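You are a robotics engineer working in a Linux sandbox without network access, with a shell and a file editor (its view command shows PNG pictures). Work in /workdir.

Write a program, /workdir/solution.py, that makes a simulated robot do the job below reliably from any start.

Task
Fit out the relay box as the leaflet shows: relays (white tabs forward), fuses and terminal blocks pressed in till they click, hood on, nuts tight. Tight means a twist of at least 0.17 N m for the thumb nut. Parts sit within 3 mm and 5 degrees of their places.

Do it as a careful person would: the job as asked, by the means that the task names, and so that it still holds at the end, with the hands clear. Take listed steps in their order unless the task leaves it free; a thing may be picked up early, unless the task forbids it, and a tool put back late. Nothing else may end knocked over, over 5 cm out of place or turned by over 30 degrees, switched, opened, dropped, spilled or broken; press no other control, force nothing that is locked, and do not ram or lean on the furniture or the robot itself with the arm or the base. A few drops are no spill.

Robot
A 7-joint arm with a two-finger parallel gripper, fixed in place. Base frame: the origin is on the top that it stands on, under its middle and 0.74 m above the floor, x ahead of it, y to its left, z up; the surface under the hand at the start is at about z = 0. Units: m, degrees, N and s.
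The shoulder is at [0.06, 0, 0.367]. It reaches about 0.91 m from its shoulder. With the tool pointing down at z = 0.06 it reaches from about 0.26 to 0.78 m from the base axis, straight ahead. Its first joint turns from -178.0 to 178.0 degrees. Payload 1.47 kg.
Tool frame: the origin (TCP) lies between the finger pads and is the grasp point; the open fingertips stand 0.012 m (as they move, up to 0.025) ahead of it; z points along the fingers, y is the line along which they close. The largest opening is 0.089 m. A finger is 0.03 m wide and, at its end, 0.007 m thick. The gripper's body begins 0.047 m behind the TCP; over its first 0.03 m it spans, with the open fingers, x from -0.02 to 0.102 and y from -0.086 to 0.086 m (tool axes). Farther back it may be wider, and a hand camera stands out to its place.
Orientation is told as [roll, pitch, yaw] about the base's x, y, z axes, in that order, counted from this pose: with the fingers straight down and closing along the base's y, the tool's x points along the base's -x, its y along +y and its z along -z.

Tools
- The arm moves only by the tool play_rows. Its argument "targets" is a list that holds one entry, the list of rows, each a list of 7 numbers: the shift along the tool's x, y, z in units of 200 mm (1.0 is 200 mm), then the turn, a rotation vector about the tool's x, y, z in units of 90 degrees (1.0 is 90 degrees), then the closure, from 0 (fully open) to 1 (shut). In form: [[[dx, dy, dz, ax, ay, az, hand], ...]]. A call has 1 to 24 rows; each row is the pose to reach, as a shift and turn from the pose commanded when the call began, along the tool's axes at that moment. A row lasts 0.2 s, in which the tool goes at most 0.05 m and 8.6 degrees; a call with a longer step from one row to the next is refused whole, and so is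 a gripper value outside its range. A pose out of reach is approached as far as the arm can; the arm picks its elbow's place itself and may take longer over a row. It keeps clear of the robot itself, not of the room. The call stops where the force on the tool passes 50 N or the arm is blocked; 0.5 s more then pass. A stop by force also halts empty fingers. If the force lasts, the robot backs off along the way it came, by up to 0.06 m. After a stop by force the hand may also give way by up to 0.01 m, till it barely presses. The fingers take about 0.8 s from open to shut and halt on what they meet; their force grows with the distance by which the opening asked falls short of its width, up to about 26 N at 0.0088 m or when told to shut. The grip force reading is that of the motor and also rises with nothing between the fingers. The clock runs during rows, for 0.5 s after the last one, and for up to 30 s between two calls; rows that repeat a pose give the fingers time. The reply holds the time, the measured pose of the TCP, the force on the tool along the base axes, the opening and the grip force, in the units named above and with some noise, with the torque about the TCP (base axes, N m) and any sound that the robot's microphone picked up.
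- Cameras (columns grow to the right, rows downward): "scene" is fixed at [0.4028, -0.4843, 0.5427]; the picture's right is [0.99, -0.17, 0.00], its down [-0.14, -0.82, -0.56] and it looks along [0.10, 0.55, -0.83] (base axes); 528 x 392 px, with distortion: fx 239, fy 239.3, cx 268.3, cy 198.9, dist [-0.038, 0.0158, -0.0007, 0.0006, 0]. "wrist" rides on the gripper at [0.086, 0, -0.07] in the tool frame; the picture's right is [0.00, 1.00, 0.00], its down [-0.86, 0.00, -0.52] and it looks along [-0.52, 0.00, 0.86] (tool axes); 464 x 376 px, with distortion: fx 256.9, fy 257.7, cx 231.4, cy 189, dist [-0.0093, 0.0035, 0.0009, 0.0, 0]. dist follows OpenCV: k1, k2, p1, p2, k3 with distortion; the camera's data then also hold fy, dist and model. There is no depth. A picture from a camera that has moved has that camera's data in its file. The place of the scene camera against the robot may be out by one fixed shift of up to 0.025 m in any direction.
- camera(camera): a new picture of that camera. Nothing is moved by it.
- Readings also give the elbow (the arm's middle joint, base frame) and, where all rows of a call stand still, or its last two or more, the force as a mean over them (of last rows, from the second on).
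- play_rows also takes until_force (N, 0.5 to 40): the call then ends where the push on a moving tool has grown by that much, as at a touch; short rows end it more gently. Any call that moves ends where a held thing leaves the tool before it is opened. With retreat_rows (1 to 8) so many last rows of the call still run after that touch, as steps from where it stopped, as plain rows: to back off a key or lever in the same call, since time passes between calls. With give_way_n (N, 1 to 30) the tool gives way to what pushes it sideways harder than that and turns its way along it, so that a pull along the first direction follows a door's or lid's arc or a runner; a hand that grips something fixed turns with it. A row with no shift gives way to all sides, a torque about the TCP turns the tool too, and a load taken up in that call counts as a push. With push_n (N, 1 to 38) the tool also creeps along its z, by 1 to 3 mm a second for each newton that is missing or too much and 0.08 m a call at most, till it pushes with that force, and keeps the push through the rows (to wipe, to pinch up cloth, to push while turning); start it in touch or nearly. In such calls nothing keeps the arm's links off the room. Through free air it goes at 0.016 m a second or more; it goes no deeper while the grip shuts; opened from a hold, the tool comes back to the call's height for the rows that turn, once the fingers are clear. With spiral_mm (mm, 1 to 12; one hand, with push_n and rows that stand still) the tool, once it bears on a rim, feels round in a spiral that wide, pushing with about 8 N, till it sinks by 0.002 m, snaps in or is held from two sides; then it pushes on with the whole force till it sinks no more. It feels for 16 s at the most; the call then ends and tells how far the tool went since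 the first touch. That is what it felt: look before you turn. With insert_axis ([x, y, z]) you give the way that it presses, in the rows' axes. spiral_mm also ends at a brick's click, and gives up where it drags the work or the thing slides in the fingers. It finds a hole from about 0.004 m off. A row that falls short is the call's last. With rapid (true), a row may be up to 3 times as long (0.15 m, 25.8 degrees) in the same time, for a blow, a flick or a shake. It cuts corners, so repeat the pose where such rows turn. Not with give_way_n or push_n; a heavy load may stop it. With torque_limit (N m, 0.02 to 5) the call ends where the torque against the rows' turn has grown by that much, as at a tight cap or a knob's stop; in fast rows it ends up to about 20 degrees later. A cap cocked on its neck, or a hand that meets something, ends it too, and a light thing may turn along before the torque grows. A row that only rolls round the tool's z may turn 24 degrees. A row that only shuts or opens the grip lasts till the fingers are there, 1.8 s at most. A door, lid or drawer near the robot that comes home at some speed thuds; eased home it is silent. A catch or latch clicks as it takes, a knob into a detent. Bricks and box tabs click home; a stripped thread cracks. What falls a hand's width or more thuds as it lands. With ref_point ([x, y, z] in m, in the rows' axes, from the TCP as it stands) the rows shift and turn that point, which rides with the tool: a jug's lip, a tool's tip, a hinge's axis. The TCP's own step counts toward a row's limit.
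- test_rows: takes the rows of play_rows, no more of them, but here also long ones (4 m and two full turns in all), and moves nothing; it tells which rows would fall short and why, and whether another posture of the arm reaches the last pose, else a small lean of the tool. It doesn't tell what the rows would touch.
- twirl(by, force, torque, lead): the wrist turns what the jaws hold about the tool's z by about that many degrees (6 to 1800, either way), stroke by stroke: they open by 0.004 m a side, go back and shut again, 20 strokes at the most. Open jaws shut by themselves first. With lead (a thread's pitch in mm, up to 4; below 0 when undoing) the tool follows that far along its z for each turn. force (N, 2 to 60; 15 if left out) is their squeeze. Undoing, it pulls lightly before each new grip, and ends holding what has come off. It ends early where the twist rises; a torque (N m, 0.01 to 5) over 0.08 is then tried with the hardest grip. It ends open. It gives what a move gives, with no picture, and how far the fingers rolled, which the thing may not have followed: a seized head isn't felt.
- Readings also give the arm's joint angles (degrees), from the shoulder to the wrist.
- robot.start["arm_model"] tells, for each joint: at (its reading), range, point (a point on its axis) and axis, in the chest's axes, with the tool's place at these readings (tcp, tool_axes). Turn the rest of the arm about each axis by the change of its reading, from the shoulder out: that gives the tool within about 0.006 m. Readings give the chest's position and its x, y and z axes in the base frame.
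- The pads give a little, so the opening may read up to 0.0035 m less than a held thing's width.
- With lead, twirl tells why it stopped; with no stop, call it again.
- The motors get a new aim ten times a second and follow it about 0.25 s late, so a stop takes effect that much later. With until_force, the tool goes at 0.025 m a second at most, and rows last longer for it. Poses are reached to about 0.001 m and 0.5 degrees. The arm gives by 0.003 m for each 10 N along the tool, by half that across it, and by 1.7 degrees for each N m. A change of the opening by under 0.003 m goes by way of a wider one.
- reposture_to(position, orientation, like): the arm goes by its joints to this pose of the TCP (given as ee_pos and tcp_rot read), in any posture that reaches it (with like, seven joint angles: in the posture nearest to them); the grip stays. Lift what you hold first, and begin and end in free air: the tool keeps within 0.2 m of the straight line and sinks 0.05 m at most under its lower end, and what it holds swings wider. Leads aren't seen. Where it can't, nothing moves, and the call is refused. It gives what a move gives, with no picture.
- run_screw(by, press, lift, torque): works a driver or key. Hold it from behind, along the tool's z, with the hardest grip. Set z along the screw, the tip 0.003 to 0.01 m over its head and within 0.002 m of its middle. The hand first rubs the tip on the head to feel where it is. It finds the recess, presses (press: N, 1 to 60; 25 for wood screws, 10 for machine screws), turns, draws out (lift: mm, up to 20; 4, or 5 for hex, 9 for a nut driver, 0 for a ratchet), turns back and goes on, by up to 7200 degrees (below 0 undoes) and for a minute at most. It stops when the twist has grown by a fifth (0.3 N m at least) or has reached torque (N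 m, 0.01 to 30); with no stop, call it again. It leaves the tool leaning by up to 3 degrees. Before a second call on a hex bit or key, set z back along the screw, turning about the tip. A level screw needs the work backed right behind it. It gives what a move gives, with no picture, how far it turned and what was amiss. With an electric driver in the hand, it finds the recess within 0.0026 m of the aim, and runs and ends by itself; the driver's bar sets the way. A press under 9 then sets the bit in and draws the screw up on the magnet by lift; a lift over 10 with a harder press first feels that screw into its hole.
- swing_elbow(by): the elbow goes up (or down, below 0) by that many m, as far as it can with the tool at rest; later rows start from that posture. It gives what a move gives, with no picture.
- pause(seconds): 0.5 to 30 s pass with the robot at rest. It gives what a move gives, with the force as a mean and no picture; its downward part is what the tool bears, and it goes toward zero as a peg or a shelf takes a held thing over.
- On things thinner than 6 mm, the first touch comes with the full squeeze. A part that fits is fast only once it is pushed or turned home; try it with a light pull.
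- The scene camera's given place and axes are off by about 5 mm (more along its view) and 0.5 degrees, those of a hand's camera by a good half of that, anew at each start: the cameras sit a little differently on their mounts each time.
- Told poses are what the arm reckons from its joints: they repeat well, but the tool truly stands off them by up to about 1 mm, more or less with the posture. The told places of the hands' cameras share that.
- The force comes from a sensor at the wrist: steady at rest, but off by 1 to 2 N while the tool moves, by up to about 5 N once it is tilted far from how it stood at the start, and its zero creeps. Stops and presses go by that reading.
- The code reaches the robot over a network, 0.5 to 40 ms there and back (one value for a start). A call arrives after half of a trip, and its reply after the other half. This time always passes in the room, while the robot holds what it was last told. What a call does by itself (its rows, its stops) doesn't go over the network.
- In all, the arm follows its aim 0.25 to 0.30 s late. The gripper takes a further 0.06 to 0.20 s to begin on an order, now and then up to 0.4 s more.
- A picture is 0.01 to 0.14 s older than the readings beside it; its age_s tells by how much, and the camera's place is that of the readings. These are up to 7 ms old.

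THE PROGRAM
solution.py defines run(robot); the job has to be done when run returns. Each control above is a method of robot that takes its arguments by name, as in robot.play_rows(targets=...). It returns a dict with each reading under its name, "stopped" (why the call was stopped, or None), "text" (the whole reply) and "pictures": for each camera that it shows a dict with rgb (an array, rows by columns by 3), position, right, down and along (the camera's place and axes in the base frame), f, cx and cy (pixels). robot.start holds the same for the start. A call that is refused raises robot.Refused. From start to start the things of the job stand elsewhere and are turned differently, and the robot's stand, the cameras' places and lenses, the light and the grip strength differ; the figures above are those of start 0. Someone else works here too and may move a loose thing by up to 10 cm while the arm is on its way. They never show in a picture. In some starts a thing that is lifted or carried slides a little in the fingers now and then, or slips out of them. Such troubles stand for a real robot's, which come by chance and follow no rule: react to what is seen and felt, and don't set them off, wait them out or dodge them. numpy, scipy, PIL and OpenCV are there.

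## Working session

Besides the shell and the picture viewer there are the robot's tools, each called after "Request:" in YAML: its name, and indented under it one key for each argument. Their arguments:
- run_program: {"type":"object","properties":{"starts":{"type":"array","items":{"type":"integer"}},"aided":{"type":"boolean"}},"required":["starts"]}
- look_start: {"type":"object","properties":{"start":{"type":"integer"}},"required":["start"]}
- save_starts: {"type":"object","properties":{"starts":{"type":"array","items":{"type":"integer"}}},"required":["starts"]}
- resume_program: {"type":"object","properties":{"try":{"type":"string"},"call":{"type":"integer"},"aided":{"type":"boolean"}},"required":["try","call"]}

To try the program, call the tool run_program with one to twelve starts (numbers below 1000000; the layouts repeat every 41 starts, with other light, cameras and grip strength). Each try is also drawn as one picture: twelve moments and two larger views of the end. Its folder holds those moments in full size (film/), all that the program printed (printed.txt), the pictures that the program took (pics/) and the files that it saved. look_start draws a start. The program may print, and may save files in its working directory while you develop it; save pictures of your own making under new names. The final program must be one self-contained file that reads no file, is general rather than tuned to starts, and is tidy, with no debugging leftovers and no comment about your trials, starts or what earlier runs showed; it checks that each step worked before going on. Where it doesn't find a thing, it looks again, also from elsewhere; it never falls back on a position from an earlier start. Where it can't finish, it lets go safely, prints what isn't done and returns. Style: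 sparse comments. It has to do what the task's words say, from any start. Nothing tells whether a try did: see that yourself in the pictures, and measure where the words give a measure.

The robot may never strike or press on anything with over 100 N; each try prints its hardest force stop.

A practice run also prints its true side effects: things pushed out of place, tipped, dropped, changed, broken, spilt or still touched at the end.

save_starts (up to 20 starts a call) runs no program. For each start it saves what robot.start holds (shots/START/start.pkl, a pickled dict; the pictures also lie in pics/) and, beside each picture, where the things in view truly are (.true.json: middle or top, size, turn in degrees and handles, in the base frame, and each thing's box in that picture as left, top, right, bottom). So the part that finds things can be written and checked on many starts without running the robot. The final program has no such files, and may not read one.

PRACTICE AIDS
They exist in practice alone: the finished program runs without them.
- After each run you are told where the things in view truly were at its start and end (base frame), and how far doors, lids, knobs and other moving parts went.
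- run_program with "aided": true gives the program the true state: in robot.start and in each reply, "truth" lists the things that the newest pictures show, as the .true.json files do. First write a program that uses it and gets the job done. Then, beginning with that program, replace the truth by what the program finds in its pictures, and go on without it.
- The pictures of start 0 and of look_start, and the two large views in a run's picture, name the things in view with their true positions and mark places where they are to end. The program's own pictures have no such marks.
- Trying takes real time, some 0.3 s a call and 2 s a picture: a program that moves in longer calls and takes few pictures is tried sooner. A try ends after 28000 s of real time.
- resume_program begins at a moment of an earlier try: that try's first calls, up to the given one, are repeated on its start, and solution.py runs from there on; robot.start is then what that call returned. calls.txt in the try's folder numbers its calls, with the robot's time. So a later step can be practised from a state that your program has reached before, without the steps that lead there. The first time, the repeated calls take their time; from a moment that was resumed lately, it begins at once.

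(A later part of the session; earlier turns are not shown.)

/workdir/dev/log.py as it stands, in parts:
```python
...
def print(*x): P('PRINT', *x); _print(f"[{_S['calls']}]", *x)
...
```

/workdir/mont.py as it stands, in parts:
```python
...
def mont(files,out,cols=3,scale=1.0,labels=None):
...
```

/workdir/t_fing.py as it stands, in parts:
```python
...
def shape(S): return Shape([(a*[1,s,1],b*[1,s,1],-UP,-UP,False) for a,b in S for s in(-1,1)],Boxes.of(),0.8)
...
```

Request:
run_program:
  starts: [220,221,224,226,228,230,231,232,233,236,237,243]

```text
start 220: the program ran to its end; ended at 1194 s after 504 calls; force stops 0; side effects: none; picture: runs/027_start220/film.png
truly, at the start (base frame, m): clear hood middle [0.092, 0.293, 0.044], turned -52.0 degrees; blue relay middle [0.27, 0.049, 0.026], turned 158.0 degrees; orange relay middle [0.572, -0.224, 0.026], turned -92.0 degrees; orange relay middle [0.467, -0.142, 0.027], turned -136.0 degrees; blue relay middle [0.568, -0.067, 0.026], turned 87.0 degrees; red fuse middle [0.317, -0.067, 0.013], turned -67.0 degrees; yellow fuse middle [0.708, -0.001, 0.009], turned -172.0 degrees; purple fuse middle [0.544, -0.166, 0.013], turned 150.0 degrees; white fuse middle [0.4, -0.194, 0.008], turned 12.0 degrees; six-way terminal block middle [0.476, -0.281, 0.007], turned -169.0 degrees; three-way terminal block middle [0.628, -0.127, 0.021], turned 97.0 degrees; five-way terminal block middle [0.728, -0.136, 0.021], turned -108.0 degrees; four-way terminal block middle [0.309, -0.015, 0.021], turned -169.0 degrees; thumb nut middle [0.191, 0.356, 0.015], turned 19.0 degrees; thumb nut middle [0.209, 0.025, 0.015], turned 118.0 degrees; relay box base middle [0.396, 0.085, 0.047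], turned -45.0 degrees
truly, at the end (base frame, m): clear hood middle [0.407, 0.097, 0.063], turned 135.0 degrees; blue relay middle [0.388, 0.153, 0.047], turned -45.0 degrees; orange relay middle [0.414, 0.128, 0.047], turned -45.0 degrees; orange relay middle [0.439, 0.102, 0.047], turned -45.0 degrees; blue relay middle [0.465, 0.077, 0.047], turned -45.0 degrees; red fuse middle [0.356, 0.121, 0.044], turned -45.0 degrees; yellow fuse middle [0.381, 0.096, 0.044], turned -45.0 degrees; purple fuse middle [0.407, 0.07, 0.044], turned 135.0 degrees; white fuse middle [0.432, 0.044, 0.044], turned 135.0 degrees; six-way terminal block middle [0.305, 0.101, 0.042], turned -45.0 degrees; three-way terminal block middle [0.343, 0.063, 0.042], turned 134.0 degrees; five-way terminal block middle [0.379, 0.027, 0.042], turned -45.0 degrees; four-way terminal block middle [0.415, -0.009, 0.042], turned 135.0 degrees; thumb nut middle [0.469, 0.035, 0.082], turned -69.0 degrees; thumb nut middle [0.347, 0.158, 0.082], turned -1.0 degrees; relay box base middle [0.396, 0.085, 0.047], turned -45.0 degrees
truly, parts that move: brown mailer left inner wall turns from 90 (shut) to 0 (open) degrees: 0 at the start, 0 to 0 on the way, 0 at the end
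The relay box is fitted out.

start 221: the program ran to its end; ended at 1157 s after 544 calls; force stops 0; side effects: none; picture: runs/027_start221/film.png
truly, at the start (base frame, m): clear hood middle [0.346, 0.17, 0.044], turned -45.0 degrees; blue relay middle [0.313, -0.157, 0.018], turned 36.0 degrees; orange relay middle [0.554, -0.171, 0.026], turned 157.0 degrees; orange relay middle [0.709, -0.402, 0.015], turned -104.0 degrees; blue relay middle [0.759, -0.304, 0.026], turned 145.0 degrees; red fuse middle [0.707, -0.105, 0.013], turned -123.0 degrees; yellow fuse middle [0.369, -0.094, 0.013], turned -23.0 degrees; purple fuse middle [0.464, -0.321, 0.005], turned -176.0 degrees; white fuse middle [0.65, -0.146, 0.013], turned -7.0 degrees; six-way terminal block middle [0.486, -0.224, 0.021], turned -136.0 degrees; three-way terminal block middle [0.539, -0.297, 0.021], turned -24.0 degrees; five-way terminal block middle [0.756, -0.148, 0.021], turned -97.0 degrees; four-way terminal block middle [0.442, -0.17, 0.021], turned 58.0 degrees; thumb nut middle [0.263, 0.068, 0.015], turned -58.0 degrees; thumb nut middle [0.283, -0.01, 0.015], turned -160.0 degrees; relay box base middle [0.502, -0.021, 0.047], turned -45.0 degrees
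truly, at the end (base frame, m): clear hood middle [0.515, -0.009, 0.063], turned -45.0 degrees; blue relay middle [0.571, -0.029, 0.047], turned -45.0 degrees; orange relay middle [0.545, -0.004, 0.047], turned -45.0 degrees; orange relay middle [0.52, 0.022, 0.047], turned -45.0 degrees; blue relay middle [0.495, 0.047, 0.047], turned -45.0 degrees; red fuse middle [0.462, 0.015, 0.044], turned 135.0 degrees; yellow fuse middle [0.487, -0.01, 0.044], turned -45.0 degrees; purple fuse middle [0.513, -0.036, 0.044], turned -45.0 degrees; white fuse middle [0.538, -0.061, 0.044], turned -45.0 degrees; six-way terminal block middle [0.412, -0.006, 0.042], turned 135.0 degrees; three-way terminal block middle [0.449, -0.043, 0.042], turned -45.0 degrees; five-way terminal block middle [0.485, -0.079, 0.042], turned -45.0 degrees; four-way terminal block middle [0.521, -0.115, 0.042], turned 135.0 degrees; thumb nut middle [0.453, 0.052, 0.082], turned -140.0 degrees; thumb nut middle [0.576, -0.071, 0.082], turned 180.0 degrees; relay box base middle [0.502, -0.021, 0.047], turned -45.0 degrees
The relay box is fitted out.

start 224: the program ran to its end; ended at 1136 s after 482 calls; force stops 0; side effects: none; picture: runs/027_start224/film.png
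truly, at the start (base frame, m): clear hood middle [0.24, 0.276, 0.044], turned -45.0 degrees; blue relay middle [0.299, -0.001, 0.026], turned -148.0 degrees; orange relay middle [0.333, -0.04, 0.026], turned -95.0 degrees; orange relay middle [0.681, -0.132, 0.026], turned 47.0 degrees; blue relay middle [0.595, -0.221, 0.026], turned -162.0 degrees; red fuse middle [0.48, -0.26, 0.011], turned 39.0 degrees; yellow fuse middle [0.72, -0.218, 0.005], turned 36.0 degrees; purple fuse middle [0.48, -0.098, 0.013], turned 120.0 degrees; white fuse middle [0.588, -0.313, 0.008], turned 117.0 degrees; six-way terminal block middle [0.379, -0.126, 0.021], turned 153.0 degrees; three-way terminal block middle [0.672, 0.02, 0.013], turned -169.0 degrees; five-way terminal block middle [0.548, -0.152, 0.021], turned 36.0 degrees; four-way terminal block middle [0.511, -0.122, 0.021], turned -25.0 degrees; thumb nut middle [0.33, -0.101, 0.015], turned 59.0 degrees; thumb nut middle [0.251, -0.037, 0.009], turned -157.0 degrees; relay box leaflet middle [0.571, 0.26, 0.133], turned -45.0 degrees
truly, at the end (base frame, m): clear hood middle [0.408, 0.097, 0.063], turned -45.0 degrees; blue relay middle [0.388, 0.153, 0.047], turned -45.0 degrees; orange relay middle [0.413, 0.128, 0.047], turned -45.0 degrees; orange relay middle [0.439, 0.102, 0.047], turned -45.0 degrees; blue relay middle [0.464, 0.077, 0.047], turned -45.0 degrees; red fuse middle [0.356, 0.121, 0.044], turned -45.0 degrees; yellow fuse middle [0.381, 0.096, 0.044], turned -45.0 degrees; purple fuse middle [0.406, 0.07, 0.044], turned 135.0 degrees; white fuse middle [0.432, 0.045, 0.044], turned 135.0 degrees; six-way terminal block middle [0.305, 0.1, 0.042], turned 135.0 degrees; three-way terminal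 block middle [0.343, 0.063, 0.042], turned -45.0 degrees; five-way terminal block middle [0.379, 0.027, 0.042], turned -45.0 degrees; four-way terminal block middle [0.415, -0.009, 0.042], turned -45.0 degrees; thumb nut middle [0.469, 0.035, 0.082], turned 63.0 degrees; thumb nut middle [0.346, 0.158, 0.082], turned -173.0 degrees; relay box base middle [0.396, 0.085, 0.047], turned -45.0 degrees
red fuse: it is no longer where it was
The relay box is fitted out.

start 226: the program ran to its end; ended at 1085 s after 473 calls; force stops 0; side effects: none; picture: runs/027_start226/film.png
truly, at the start (base frame, m): clear hood middle [0.175, 0.365, 0.044], turned 0.0 degrees; blue relay middle [0.287, 0.232, 0.026], turned 66.0 degrees; orange relay middle [0.437, 0.187, 0.026], turned -176.0 degrees; orange relay middle [0.642, 0.202, 0.02], turned 164.0 degrees; blue relay middle [0.649, 0.367, 0.026], turned 75.0 degrees; red fuse middle [0.624, 0.146, 0.01], turned 90.0 degrees; yellow fuse middle [0.484, 0.206, 0.013], turned -109.0 degrees; purple fuse middle [0.669, 0.202, 0.013], turned -94.0 degrees; white fuse middle [0.605, 0.387, 0.023], turned 81.0 degrees; six-way terminal block middle [0.729, 0.131, 0.013], turned 66.0 degrees; three-way terminal block middle [0.32, 0.191, 0.021], turned -163.0 degrees; five-way terminal block middle [0.802, 0.387, 0.021], turned 46.0 degrees; four-way terminal block middle [0.667, 0.274, 0.021], turned 72.0 degrees; thumb nut middle [0.13, 0.452, 0.015], turned 49.0 degrees; thumb nut middle [0.188, 0.246, 0.015], turned -99.0 degrees; relay box base middle [0.42, 0.34, 0.047], turned 0.0 degrees
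truly, at the end (base frame, m): clear hood middle [0.421, 0.357, 0.063], turned 0.0 degrees; blue relay middle [0.367, 0.382, 0.047], turned 0.0 degrees; orange relay middle [0.403, 0.382, 0.047], turned 0.0 degrees; orange relay middle [0.439, 0.383, 0.047], turned 0.0 degrees; blue relay middle [0.475, 0.383, 0.047], turned 0.0 degrees; red fuse middle [0.367, 0.337, 0.044], turned 0.0 degrees; yellow fuse middle [0.403, 0.337, 0.044], turned 0.0 degrees; purple fuse middle [0.439, 0.337, 0.044], turned 0.0 degrees; white fuse middle [0.475, 0.337, 0.044], turned -180.0 degrees; six-way terminal block middle [0.346, 0.286, 0.042], turned 0.0 degrees; three-way terminal block middle [0.399, 0.286, 0.042], turned -180.0 degrees; five-way terminal block middle [0.45, 0.287, 0.042], turned 1.0 degrees; four-way terminal block middle [0.501, 0.287, 0.042], turned 1.0 degrees; thumb nut middle [0.507, 0.357, 0.082], turned -25.0 degrees; thumb nut middle [0.333, 0.356, 0.082], turned -145.0 degrees; relay box base middle [0.421, 0.339, 0.047], turned 0.0 degrees
The relay box is fitted out.

start 228: the program ran to its end; ended at 1158 s after 537 calls; force stops 0; side effects: none; picture: runs/027_start228/film.png
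truly, at the start (base frame, m): clear hood middle [0.221, 0.311, 0.044], turned -67.0 degrees; blue relay middle [0.309, -0.193, 0.018], turned 118.0 degrees; orange relay middle [0.369, -0.054, 0.026], turned 151.0 degrees; orange relay middle [0.625, -0.214, 0.026], turned -76.0 degrees; blue relay middle [0.519, -0.264, 0.026], turned 42.0 degrees; red fuse middle [0.542, -0.148, 0.013], turned -68.0 degrees; yellow fuse middle [0.4, 0.233, 0.013], turned 56.0 degrees; purple fuse middle [0.636, 0.012, 0.013], turned -101.0 degrees; white fuse middle [0.684, -0.023, 0.013], turned 157.0 degrees; six-way terminal block middle [0.52, -0.066, 0.021], turned -146.0 degrees; three-way terminal block middle [0.274, 0.016, 0.021], turned -118.0 degrees; five-way terminal block middle [0.483, -0.22, 0.021], turned -160.0 degrees; four-way terminal block middle [0.429, -0.107, 0.021], turned -128.0 degrees; thumb nut middle [0.282, -0.14, 0.007], turned 13.0 degrees; thumb nut middle [0.152, 0.081, 0.015], turned 19.0 degrees; blue t-shirt middle [0.129, 0.577, 0.05], its own corners (two of the hem, then the upper outer ends) [[0.168, 0.476, 0.006], [0.159, 0.512, 0.005], [0.226, 0.536, 0.035], [0.215, 0.526, 0.008]], the middle of its top edge [0.103, 0.634, 0.082], 13% lying open
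truly, at the end (base frame, m): clear hood middle [0.408, 0.097, 0.063], turned 135.0 degrees; blue relay middle [0.464, 0.077, 0.047], turned -45.0 degrees; orange relay middle [0.439, 0.102, 0.047], turned -45.0 degrees; orange relay middle [0.413, 0.128, 0.047], turned -45.0 degrees; blue relay middle [0.388, 0.153, 0.047], turned -45.0 degrees; red fuse middle [0.355, 0.121, 0.044], turned 135.0 degrees; yellow fuse middle [0.381, 0.096, 0.044], turned -45.0 degrees; purple fuse middle [0.406, 0.07, 0.044], turned -45.0 degrees; white fuse middle [0.432, 0.045, 0.044], turned -45.0 degrees; six-way terminal block middle [0.305, 0.1, 0.042], turned 135.0 degrees; three-way terminal block middle [0.342, 0.063, 0.042], turned -46.0 degrees; five-way terminal block middle [0.378, 0.027, 0.042], turned 135.0 degrees; four-way terminal block middle [0.414, -0.009, 0.042], turned 135.0 degrees; thumb nut middle [0.346, 0.158, 0.082], turned 1.0 degrees; thumb nut middle [0.469, 0.035, 0.082], turned -109.0 degrees; relay box base middle [0.395, 0.085, 0.047], turned -45.0 degrees
red fuse: the held thing left the tool; the commanded pose is now the measured one
yellow fuse: it slipped out of the fingers
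The relay box is fitted out.

start 230: the program ran to its end; ended at 1064 s after 484 calls; force stops 0; side effects: none; picture: runs/027_start230/film.png
truly, at the start (base frame, m): clear hood middle [0.311, 0.205, 0.044], turned -45.0 degrees; blue relay middle [0.407, -0.098, 0.026], turned 37.0 degrees; orange relay middle [0.502, -0.266, 0.026], turned 55.0 degrees; orange relay middle [0.608, -0.12, 0.026], turned -30.0 degrees; blue relay middle [0.576, -0.323, 0.026], turned 89.0 degrees; red fuse middle [0.715, -0.074, 0.013], turned 85.0 degrees; yellow fuse middle [0.439, -0.177, 0.013], turned -99.0 degrees; purple fuse middle [0.519, -0.128, 0.013], turned -35.0 degrees; white fuse middle [0.626, -0.254, 0.013], turned -149.0 degrees; six-way terminal block middle [0.641, -0.369, 0.021], turned -68.0 degrees; three-way terminal block middle [0.615, -0.188, 0.021], turned 147.0 degrees; five-way terminal block middle [0.553, -0.287, 0.021], turned -2.0 degrees; four-way terminal block middle [0.591, -0.215, 0.021], turned 179.0 degrees; thumb nut middle [0.322, -0.078, 0.015], turned 71.0 degrees; thumb nut middle [0.423, 0.229, 0.015], turned -66.0 degrees; relay box base middle [0.467, 0.014, 0.047], turned -45.0 degrees
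truly, at the end (base frame, m): clear hood middle [0.478, 0.026, 0.063], turned -45.0 degrees; blue relay middle [0.535, 0.006, 0.047], turned -45.0 degrees; orange relay middle [0.484, 0.057, 0.047], turned -45.0 degrees; orange relay middle [0.51, 0.031, 0.047], turned -45.0 degrees; blue relay middle [0.459, 0.082, 0.047], turned -45.0 degrees; red fuse middle [0.426, 0.05, 0.044], turned 135.0 degrees; yellow fuse middle [0.452, 0.025, 0.044], turned -45.0 degrees; purple fuse middle [0.477, -0.001, 0.044], turned -45.0 degrees; white fuse middle [0.502, -0.026, 0.044], turned 135.0 degrees; six-way terminal block middle [0.376, 0.029, 0.042], turned -45.0 degrees; three-way terminal block middle [0.413, -0.008, 0.042], turned 135.0 degrees; five-way terminal block middle [0.449, -0.044, 0.042], turned -45.0 degrees; four-way terminal block middle [0.485, -0.08, 0.042], turned 135.0 degrees; thumb nut middle [0.54, -0.036, 0.082], turned 53.0 degrees; thumb nut middle [0.417, 0.087, 0.082], turned -137.0 degrees; relay box base middle [0.466, 0.014, 0.047], turned -45.0 degrees
The relay box is fitted out.

start 231: the program ran to its end; ended at 1108 s after 500 calls; force stops 0; side effects: none; picture: runs/027_start231/film.png
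truly, at the start (base frame, m): clear hood middle [0.382, 0.134, 0.044], turned -45.0 degrees; blue relay middle [0.611, 0.017, 0.026], turned -136.0 degrees; orange relay middle [0.454, -0.24, 0.018], turned -116.0 degrees; orange relay middle [0.692, -0.417, 0.026], turned 96.0 degrees; blue relay middle [0.61, -0.333, 0.026], turned 64.0 degrees; red fuse middle [0.61, -0.23, 0.013], turned 135.0 degrees; yellow fuse middle [0.426, -0.117, 0.013], turned -22.0 degrees; purple fuse middle [0.676, -0.313, 0.013], turned 121.0 degrees; white fuse middle [0.831, -0.194, 0.013], turned -28.0 degrees; six-way terminal block middle [0.377, -0.187, 0.013], turned 179.0 degrees; three-way terminal block middle [0.559, -0.323, 0.021], turned 179.0 degrees; five-way terminal block middle [0.509, -0.273, 0.021], turned 19.0 degrees; four-way terminal block middle [0.704, -0.191, 0.021], turned 175.0 degrees; thumb nut middle [0.375, 0.021, 0.015], turned -128.0 degrees; thumb nut middle [0.32, -0.088, 0.015], turned 30.0 degrees; relay box base middle [0.537, -0.057, 0.047], turned -45.0 degrees
truly, at the end (base frame, m): clear hood middle [0.549, -0.045, 0.063], turned -45.0 degrees; blue relay middle [0.529, 0.012, 0.047], turned -45.0 degrees; orange relay middle [0.58, -0.039, 0.047], turned -45.0 degrees; orange relay middle [0.555, -0.014, 0.047], turned -45.0 degrees; blue relay middle [0.606, -0.065, 0.047], turned -45.0 degrees; red fuse middle [0.497, -0.021, 0.044], turned -45.0 degrees; yellow fuse middle [0.522, -0.046, 0.044], turned -45.0 degrees; purple fuse middle [0.548, -0.071, 0.044], turned -45.0 degrees; white fuse middle [0.573, -0.097, 0.044], turned -45.0 degrees; six-way terminal block middle [0.447, -0.041, 0.042], turned 135.0 degrees; three-way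 terminal block middle [0.484, -0.079, 0.042], turned 135.0 degrees; five-way terminal block middle [0.52, -0.115, 0.042], turned -45.0 degrees; four-way terminal block middle [0.556, -0.151, 0.042], turned 135.0 degrees; thumb nut middle [0.611, -0.106, 0.082], turned 176.0 degrees; thumb nut middle [0.487, 0.017, 0.082], turned 43.0 degrees; relay box base middle [0.537, -0.057, 0.047], turned -45.0 degrees
The relay box is fitted out.

start 232: the program ran to its end; ended at 1220 s after 572 calls; force stops 0; side effects: none; picture: runs/027_start232/film.png
truly, at the start (base frame, m): clear hood middle [0.251, 0.274, 0.044], turned -62.0 degrees; blue relay middle [0.355, -0.241, 0.018], turned -158.0 degrees; orange relay middle [0.379, -0.071, 0.026], turned -117.0 degrees; orange relay middle [0.54, -0.17, 0.026], turned 126.0 degrees; blue relay middle [0.441, -0.187, 0.026], turned -3.0 degrees; red fuse middle [0.302, -0.123, 0.005], turned 168.0 degrees; yellow fuse middle [0.48, 0.149, 0.013], turned -142.0 degrees; purple fuse middle [0.471, -0.267, 0.009], turned 77.0 degrees; white fuse middle [0.613, -0.22, 0.013], turned 77.0 degrees; six-way terminal block middle [0.702, -0.064, 0.021], turned -67.0 degrees; three-way terminal block middle [0.373, -0.19, 0.013], turned -152.0 degrees; five-way terminal block middle [0.24, -0.063, 0.007], turned -15.0 degrees; four-way terminal block middle [0.402, -0.129, 0.021], turned 29.0 degrees; thumb nut middle [0.199, 0.016, 0.011], turned 128.0 degrees; thumb nut middle [0.171, 0.187, 0.015], turned 146.0 degrees; relay box base middle [0.431, 0.049, 0.047], turned -45.0 degrees
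truly, at the end (base frame, m): clear hood middle [0.443, 0.061, 0.063], turned 134.0 degrees; blue relay middle [0.423, 0.118, 0.047], turned -45.0 degrees; orange relay middle [0.449, 0.092, 0.047], turned -45.0 degrees; orange relay middle [0.474, 0.067, 0.047], turned -45.0 degrees; blue relay middle [0.5, 0.041, 0.047], turned -46.0 degrees; red fuse middle [0.391, 0.085, 0.044], turned 135.0 degrees; yellow fuse middle [0.416, 0.06, 0.044], turned 135.0 degrees; purple fuse middle [0.442, 0.034, 0.044], turned 135.0 degrees; white fuse middle [0.467, 0.009, 0.044], turned -45.0 degrees; six-way terminal block middle [0.341, 0.065, 0.042], turned -45.0 degrees; three-way terminal block middle [0.378, 0.027, 0.042], turned 135.0 degrees; five-way terminal block middle [0.414, -0.009, 0.042], turned -45.0 degrees; four-way terminal block middle [0.45, -0.045, 0.042], turned -45.0 degrees; thumb nut middle [0.505, 0.0, 0.082], turned -135.0 degrees; thumb nut middle [0.382, 0.123, 0.082], turned 82.0 degrees; relay box base middle [0.431, 0.049, 0.047], turned -45.0 degrees
The relay box is fitted out.

start 233: the program ran to its end; ended at 1248 s after 566 calls; force stops 0; side effects: none; picture: runs/027_start233/film.png
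truly, at the start (base frame, m): clear hood middle [0.381, -0.001, 0.044], turned 108.0 degrees; blue relay middle [0.124, -0.571, 0.018], turned -151.0 degrees; orange relay middle [0.523, -0.593, 0.014], turned -62.0 degrees; orange relay middle [0.173, -0.349, 0.026], turned -120.0 degrees; blue relay middle [0.446, -0.471, 0.026], turned -65.0 degrees; red fuse middle [0.185, -0.586, 0.013], turned -125.0 degrees; yellow fuse middle [0.195, -0.653, 0.013], turned 179.0 degrees; purple fuse middle [0.089, -0.398, 0.005], turned -39.0 degrees; white fuse middle [0.462, -0.513, 0.013], turned 170.0 degrees; six-way terminal block middle [0.256, -0.638, 0.021], turned 78.0 degrees; three-way terminal block middle [0.444, -0.201, 0.021], turned -90.0 degrees; five-way terminal block middle [0.33, -0.407, 0.021], turned -29.0 degrees; four-way terminal block middle [0.235, -0.278, 0.021], turned 10.0 degrees; thumb nut middle [0.231, -0.172, 0.015], turned 79.0 degrees; thumb nut middle [0.146, -0.279, 0.013], turned -84.0 degrees; relay kit board middle [0.32, -0.27, 0.009], turned -90.0 degrees
truly, at the end (base frame, m): clear hood middle [0.357, -0.27, 0.063], turned 90.0 degrees; blue relay middle [0.383, -0.324, 0.047], turned -90.0 degrees; orange relay middle [0.383, -0.252, 0.047], turned -90.0 degrees; orange relay middle [0.383, -0.288, 0.047], turned -90.0 degrees; blue relay middle [0.383, -0.216, 0.047], turned -90.0 degrees; red fuse middle [0.337, -0.216, 0.044], turned -90.0 degrees; yellow fuse middle [0.337, -0.252, 0.044], turned -90.0 degrees; purple fuse middle [0.337, -0.288, 0.044], turned -90.0 degrees; white fuse middle [0.337, -0.324, 0.044], turned -90.0 degrees; six-way terminal block middle [0.287, -0.195, 0.042], turned 90.0 degrees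; three-way terminal block middle [0.287, -0.248, 0.042], turned -90.0 degrees; five-way terminal block middle [0.287, -0.299, 0.042], turned -90.0 degrees; four-way terminal block middle [0.287, -0.35, 0.042], turned -90.0 degrees; thumb nut middle [0.357, -0.357, 0.082], turned 49.0 degrees; thumb nut middle [0.357, -0.183, 0.082], turned -17.0 degrees; relay box base middle [0.34, -0.27, 0.047], turned -90.0 degrees
orange relay: it is no longer where it was
The relay box is fitted out.

start 236: the program ran to its end; ended at 1175 s after 544 calls; force stops 0; side effects: none; picture: runs/027_start236/film.png
truly, at the start (base frame, m): clear hood middle [0.311, 0.205, 0.044], turned -45.0 degrees; blue relay middle [0.537, -0.103, 0.026], turned 128.0 degrees; orange relay middle [0.653, -0.025, 0.026], turned -56.0 degrees; orange relay middle [0.81, -0.268, 0.014], turned 0.0 degrees; blue relay middle [0.726, -0.115, 0.026], turned -78.0 degrees; red fuse middle [0.369, -0.135, 0.013], turned -43.0 degrees; yellow fuse middle [0.358, -0.099, 0.013], turned -12.0 degrees; purple fuse middle [0.546, -0.151, 0.013], turned 32.0 degrees; white fuse middle [0.573, -0.215, 0.013], turned -37.0 degrees; six-way terminal block middle [0.579, -0.315, 0.021], turned -10.0 degrees; three-way terminal block middle [0.395, -0.074, 0.021], turned -66.0 degrees; five-way terminal block middle [0.584, -0.403, 0.013], turned 143.0 degrees; four-way terminal block middle [0.624, 0.017, 0.021], turned 66.0 degrees; thumb nut middle [0.309, -0.043, 0.015], turned 90.0 degrees; thumb nut middle [0.231, -0.016, 0.011], turned -37.0 degrees; address label middle [0.731, -0.429, 0.075], turned -45.0 degrees
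truly, at the end (base frame, m): clear hood middle [0.479, 0.025, 0.063], turned -45.0 degrees; blue relay middle [0.535, 0.006, 0.047], turned -45.0 degrees; orange relay middle [0.484, 0.057, 0.047], turned -45.0 degrees; orange relay middle [0.51, 0.031, 0.047], turned -45.0 degrees; blue relay middle [0.459, 0.082, 0.047], turned -45.0 degrees; red fuse middle [0.426, 0.05, 0.044], turned -45.0 degrees; yellow fuse middle [0.452, 0.025, 0.044], turned -45.0 degrees; purple fuse middle [0.477, -0.001, 0.044], turned -45.0 degrees; white fuse middle [0.502, -0.026, 0.044], turned -45.0 degrees; six-way terminal block middle [0.376, 0.029, 0.042], turned -45.0 degrees; three-way terminal block middle [0.413, -0.008, 0.042], turned -45.0 degrees; five-way terminal block middle [0.449, -0.044, 0.042], turned 135.0 degrees; four-way terminal block middle [0.485, -0.08, 0.042], turned 135.0 degrees; thumb nut middle [0.417, 0.087, 0.082], turned 101.0 degrees; relay box base middle [0.466, 0.014, 0.047], turned -45.0 degrees; relay kit board middle [0.453, 0.0, 0.009], turned -45.0 degrees
The relay box is fitted out.

start 237: the program ran to its end; ended at 1202 s after 572 calls; force stops 0; side effects: none; picture: runs/027_start237/film.png
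truly, at the start (base frame, m): clear hood middle [0.342, 0.229, 0.044], turned -56.0 degrees; blue relay middle [0.822, -0.304, 0.014], turned 74.0 degrees; orange relay middle [0.755, -0.109, 0.026], turned 5.0 degrees; orange relay middle [0.464, -0.267, 0.008], turned 94.0 degrees; blue relay middle [0.673, -0.314, 0.026], turned -145.0 degrees; red fuse middle [0.625, -0.089, 0.013], turned -47.0 degrees; yellow fuse middle [0.738, -0.331, 0.013], turned -12.0 degrees; purple fuse middle [0.623, -0.429, 0.005], turned -171.0 degrees; white fuse middle [0.584, -0.138, 0.013], turned 135.0 degrees; six-way terminal block middle [0.702, -0.06, 0.021], turned 4.0 degrees; three-way terminal block middle [0.371, -0.161, 0.013], turned -110.0 degrees; five-way terminal block middle [0.56, 0.061, 0.021], turned 139.0 degrees; four-way terminal block middle [0.645, 0.014, 0.021], turned 170.0 degrees; thumb nut middle [0.415, -0.095, 0.015], turned 150.0 degrees; thumb nut middle [0.343, 0.081, 0.015], turned 125.0 degrees; relay kit board middle [0.488, -0.035, 0.009], turned -45.0 degrees
truly, at the end (base frame, m): clear hood middle [0.514, -0.01, 0.063], turned -45.0 degrees; blue relay middle [0.494, 0.047, 0.047], turned -45.0 degrees; orange relay middle [0.519, 0.021, 0.047], turned -45.0 degrees; orange relay middle [0.545, -0.004, 0.047], turned -45.0 degrees; blue relay middle [0.57, -0.03, 0.047], turned -45.0 degrees; red fuse middle [0.462, 0.015, 0.044], turned -45.0 degrees; yellow fuse middle [0.487, -0.011, 0.044], turned -45.0 degrees; purple fuse middle [0.513, -0.036, 0.044], turned -45.0 degrees; white fuse middle [0.538, -0.062, 0.044], turned -45.0 degrees; six-way terminal block middle [0.411, -0.006, 0.042], turned -45.0 degrees; three-way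 terminal block middle [0.449, -0.044, 0.042], turned -45.0 degrees; five-way terminal block middle [0.485, -0.08, 0.042], turned 135.0 degrees; four-way terminal block middle [0.521, -0.116, 0.042], turned 135.0 degrees; thumb nut middle [0.452, 0.052, 0.082], turned 137.0 degrees; thumb nut middle [0.575, -0.071, 0.082], turned 66.0 degrees; relay box base middle [0.502, -0.022, 0.047], turned -45.0 degrees
truly, parts that move: brown mailer left inner wall turns from 90 (shut) to 0 (open) degrees: 0 at the start, 0 to 0 on the way, 0 at the end; brown mailer left lid wing turns from 90 (shut) to 0 (open) degrees: 0 at the start, 0 to 0 on the way, 0 at the end
The relay box is fitted out.

start 243: the program ran to its end; ended at 1151 s after 529 calls; force stops 0; side effects: none; picture: runs/027_start243/film.png
truly, at the start (base frame, m): clear hood middle [0.24, 0.276, 0.044], turned -45.0 degrees; blue relay middle [0.446, -0.187, 0.026], turned 6.0 degrees; orange relay middle [0.716, -0.063, 0.026], turned 108.0 degrees; orange relay middle [0.553, 0.045, 0.026], turned -50.0 degrees; blue relay middle [0.303, -0.046, 0.026], turned 58.0 degrees; red fuse middle [0.449, -0.286, 0.005], turned 106.0 degrees; yellow fuse middle [0.524, 0.129, 0.013], turned 32.0 degrees; purple fuse middle [0.588, -0.193, 0.013], turned -161.0 degrees; white fuse middle [0.242, -0.075, 0.005], turned -48.0 degrees; six-way terminal block middle [0.744, -0.012, 0.007], turned -31.0 degrees; three-way terminal block middle [0.246, 0.027, 0.021], turned -26.0 degrees; five-way terminal block middle [0.387, -0.124, 0.021], turned -168.0 degrees; four-way terminal block middle [0.735, -0.139, 0.021], turned 136.0 degrees; thumb nut middle [0.327, 0.304, 0.015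], turned -178.0 degrees; thumb nut middle [0.169, -0.008, 0.007], turned -105.0 degrees; relay box base middle [0.396, 0.085, 0.047], turned -45.0 degrees
truly, at the end (base frame, m): clear hood middle [0.408, 0.096, 0.063], turned -45.0 degrees; blue relay middle [0.464, 0.077, 0.047], turned -45.0 degrees; orange relay middle [0.413, 0.128, 0.047], turned -45.0 degrees; orange relay middle [0.439, 0.102, 0.047], turned -45.0 degrees; blue relay middle [0.388, 0.153, 0.047], turned -45.0 degrees; red fuse middle [0.355, 0.121, 0.044], turned 135.0 degrees; yellow fuse middle [0.381, 0.095, 0.044], turned -45.0 degrees; purple fuse middle [0.406, 0.07, 0.044], turned 135.0 degrees; white fuse middle [0.432, 0.044, 0.044], turned -45.0 degrees; six-way terminal block middle [0.305, 0.1, 0.042], turned 135.0 degrees; three-way terminal block middle [0.343, 0.063, 0.042], turned -45.0 degrees; five-way terminal block middle [0.379, 0.027, 0.042], turned 135.0 degrees; four-way terminal block middle [0.415, -0.009, 0.042], turned 135.0 degrees; thumb nut middle [0.346, 0.158, 0.082], turned 131.0 degrees; thumb nut middle [0.469, 0.035, 0.082], turned -146.0 degrees; relay box base middle [0.396, 0.085, 0.047], turned -45.0 degrees
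The relay box is fitted out.
```

```bash
cd /workdir; ls runs/027_start236/film; tail -32 runs/027_start236/calls.txt | tr '\n' ';'
```

```text
00_0s.png
01_65s.png
02_105s.png
03_134s.png
04_191s.png
05_264s.png
06_362s.png
07_498s.png
08_685s.png
09_802s.png
10_1002s.png
11_1175s.png
512 826.5 s play_rows;513 827.8 s pause;514 889.8 s twirl;515 949.7 s twirl;516 982.8 s twirl;517 984.1 s play_rows;518 985.6 s play_rows;519 989.1 s reposture_to;520 990.4 s play_rows;521 990.4 s camera;522 994.5 s reposture_to;523 994.5 s camera;524 997.1 s play_rows;525 998.4 s play_rows;526 998.4 s camera;527 999.4 s play_rows;528 1001.7 s play_rows;529 1002.8 s play_rows;530 1005.0 s play_rows;531 1006.2 s play_rows;532 1008.2 s reposture_to;533 1008.2 s camera;534 1009.6 s play_rows;535 1011.1 s play_rows;536 1012.9 s play_rows;537 1014.2 s pause;538 1077.5 s twirl;539 1137.2 s twirl;540 1169.7 s twirl;541 1171.0 s play_rows;542 1172.5 s play_rows;543 1175.3 s play_rows;
```

View /workdir/runs/027_start236/film.png

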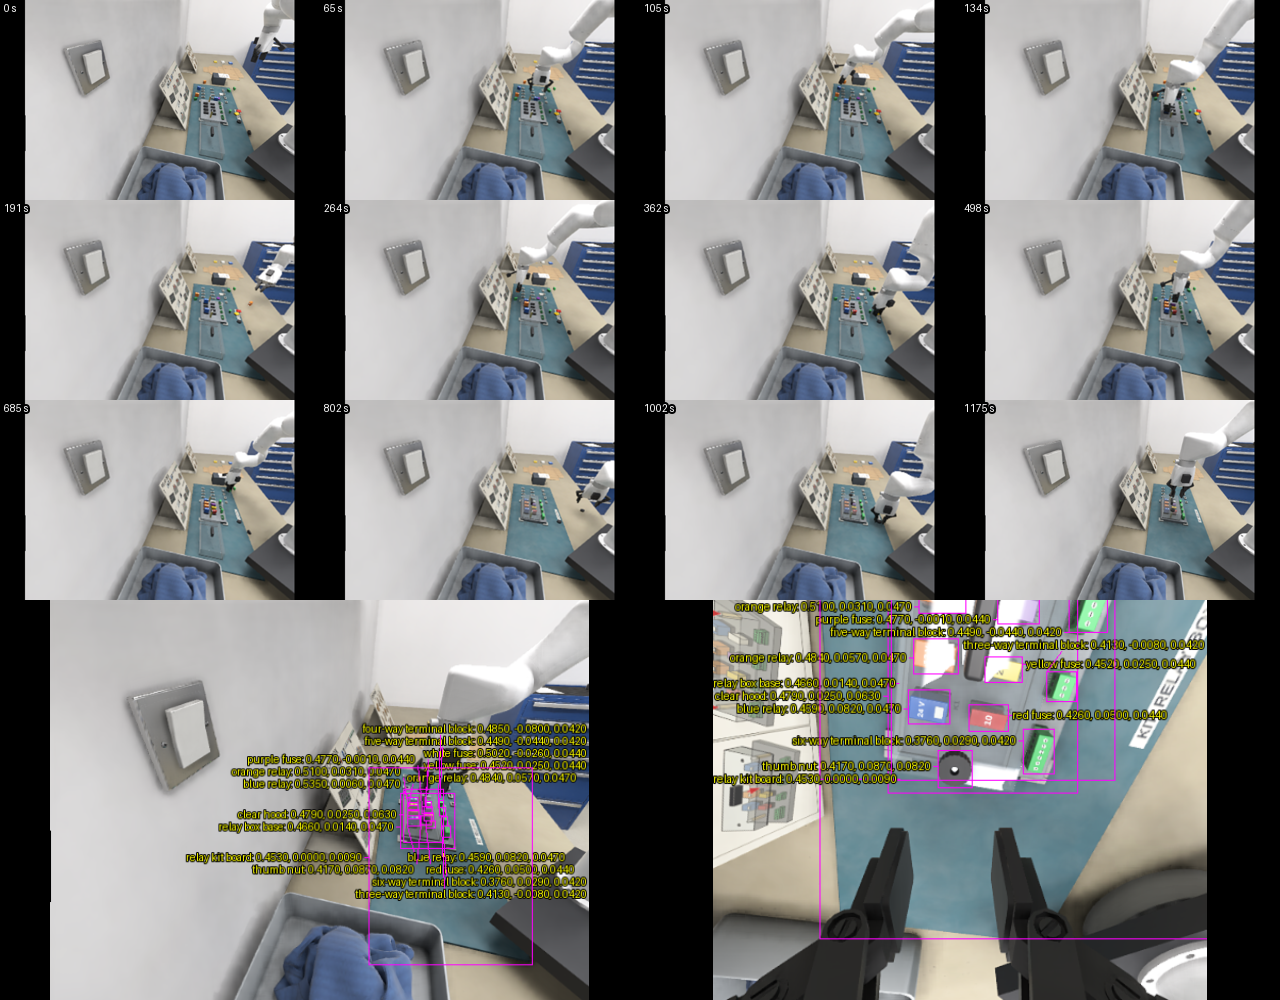

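```bash
cd /workdir; export OMP_NUM_THREADS=1 OPENBLAS_NUM_THREADS=1; python - <<'E'
from rd import *
F=sorted(glob.glob('runs/027_start236/pics/*_wrist.png'),key=lambda f:int(f.split('/')[-1].split('_')[0])) if 'glob' in dir() else None
import glob
F=sorted(glob.glob('runs/027_start236/pics/*_wrist.png'),key=lambda f:int(f.split('/')[-1].split('_')[0]))[-4:]
ims=[cv2.imread(f) for f in F]
im=cv2.imread('runs/027_start236/film/10_1002s.png'); print(im.shape)
h,w=im.shape[:2]; c=im[int(.4*h):int(.68*h),int(.58*w):int(.84*w)]
ims.append(cv2.resize(c,(464,376),interpolation=cv2.INTER_CUBIC))
mont(ims,'v/m.png',3,1,[f.split('/')[-1][:3] for f in F]+['scene 1002s'])
E
```

```text
(400, 640, 3)
```

View /workdir/v/m.png

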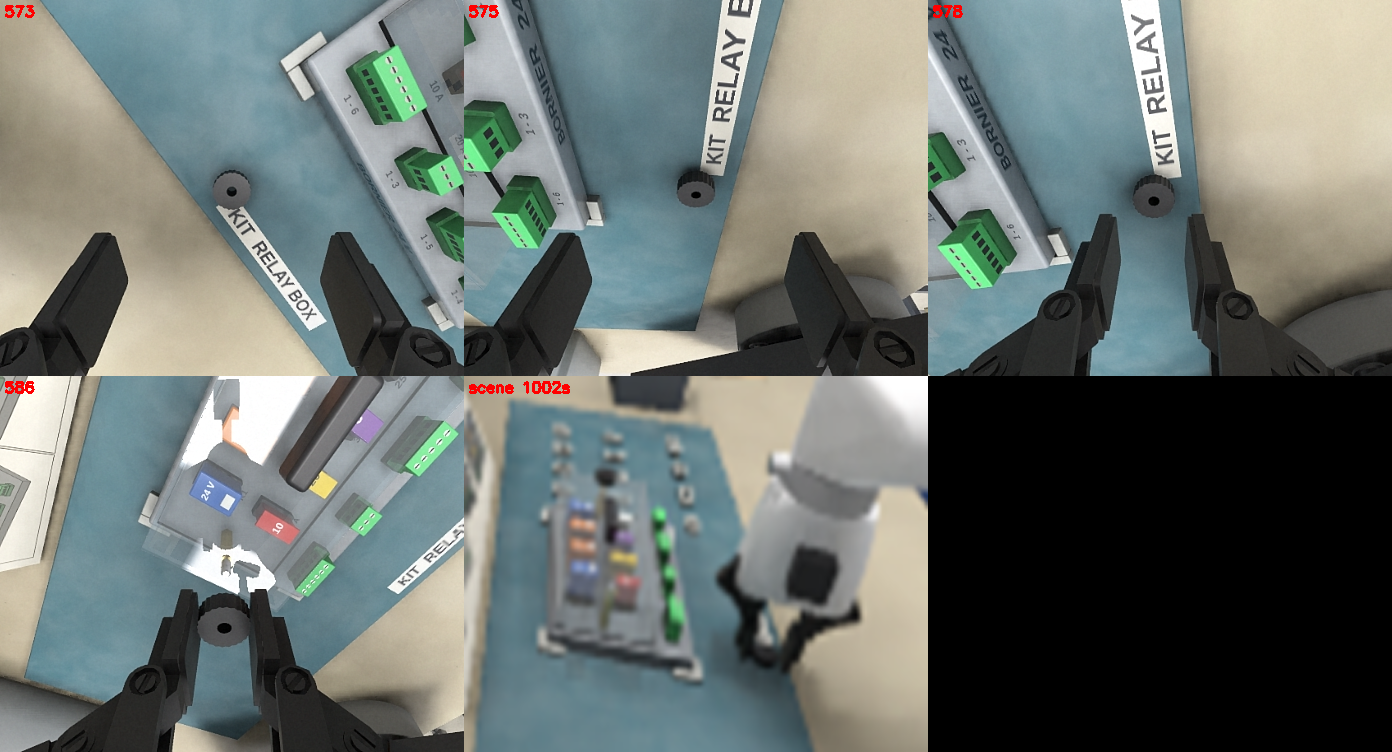

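```bash
cd /workdir; cmp solution.py keep_027_clean.py && echo same
```

```text
same
```

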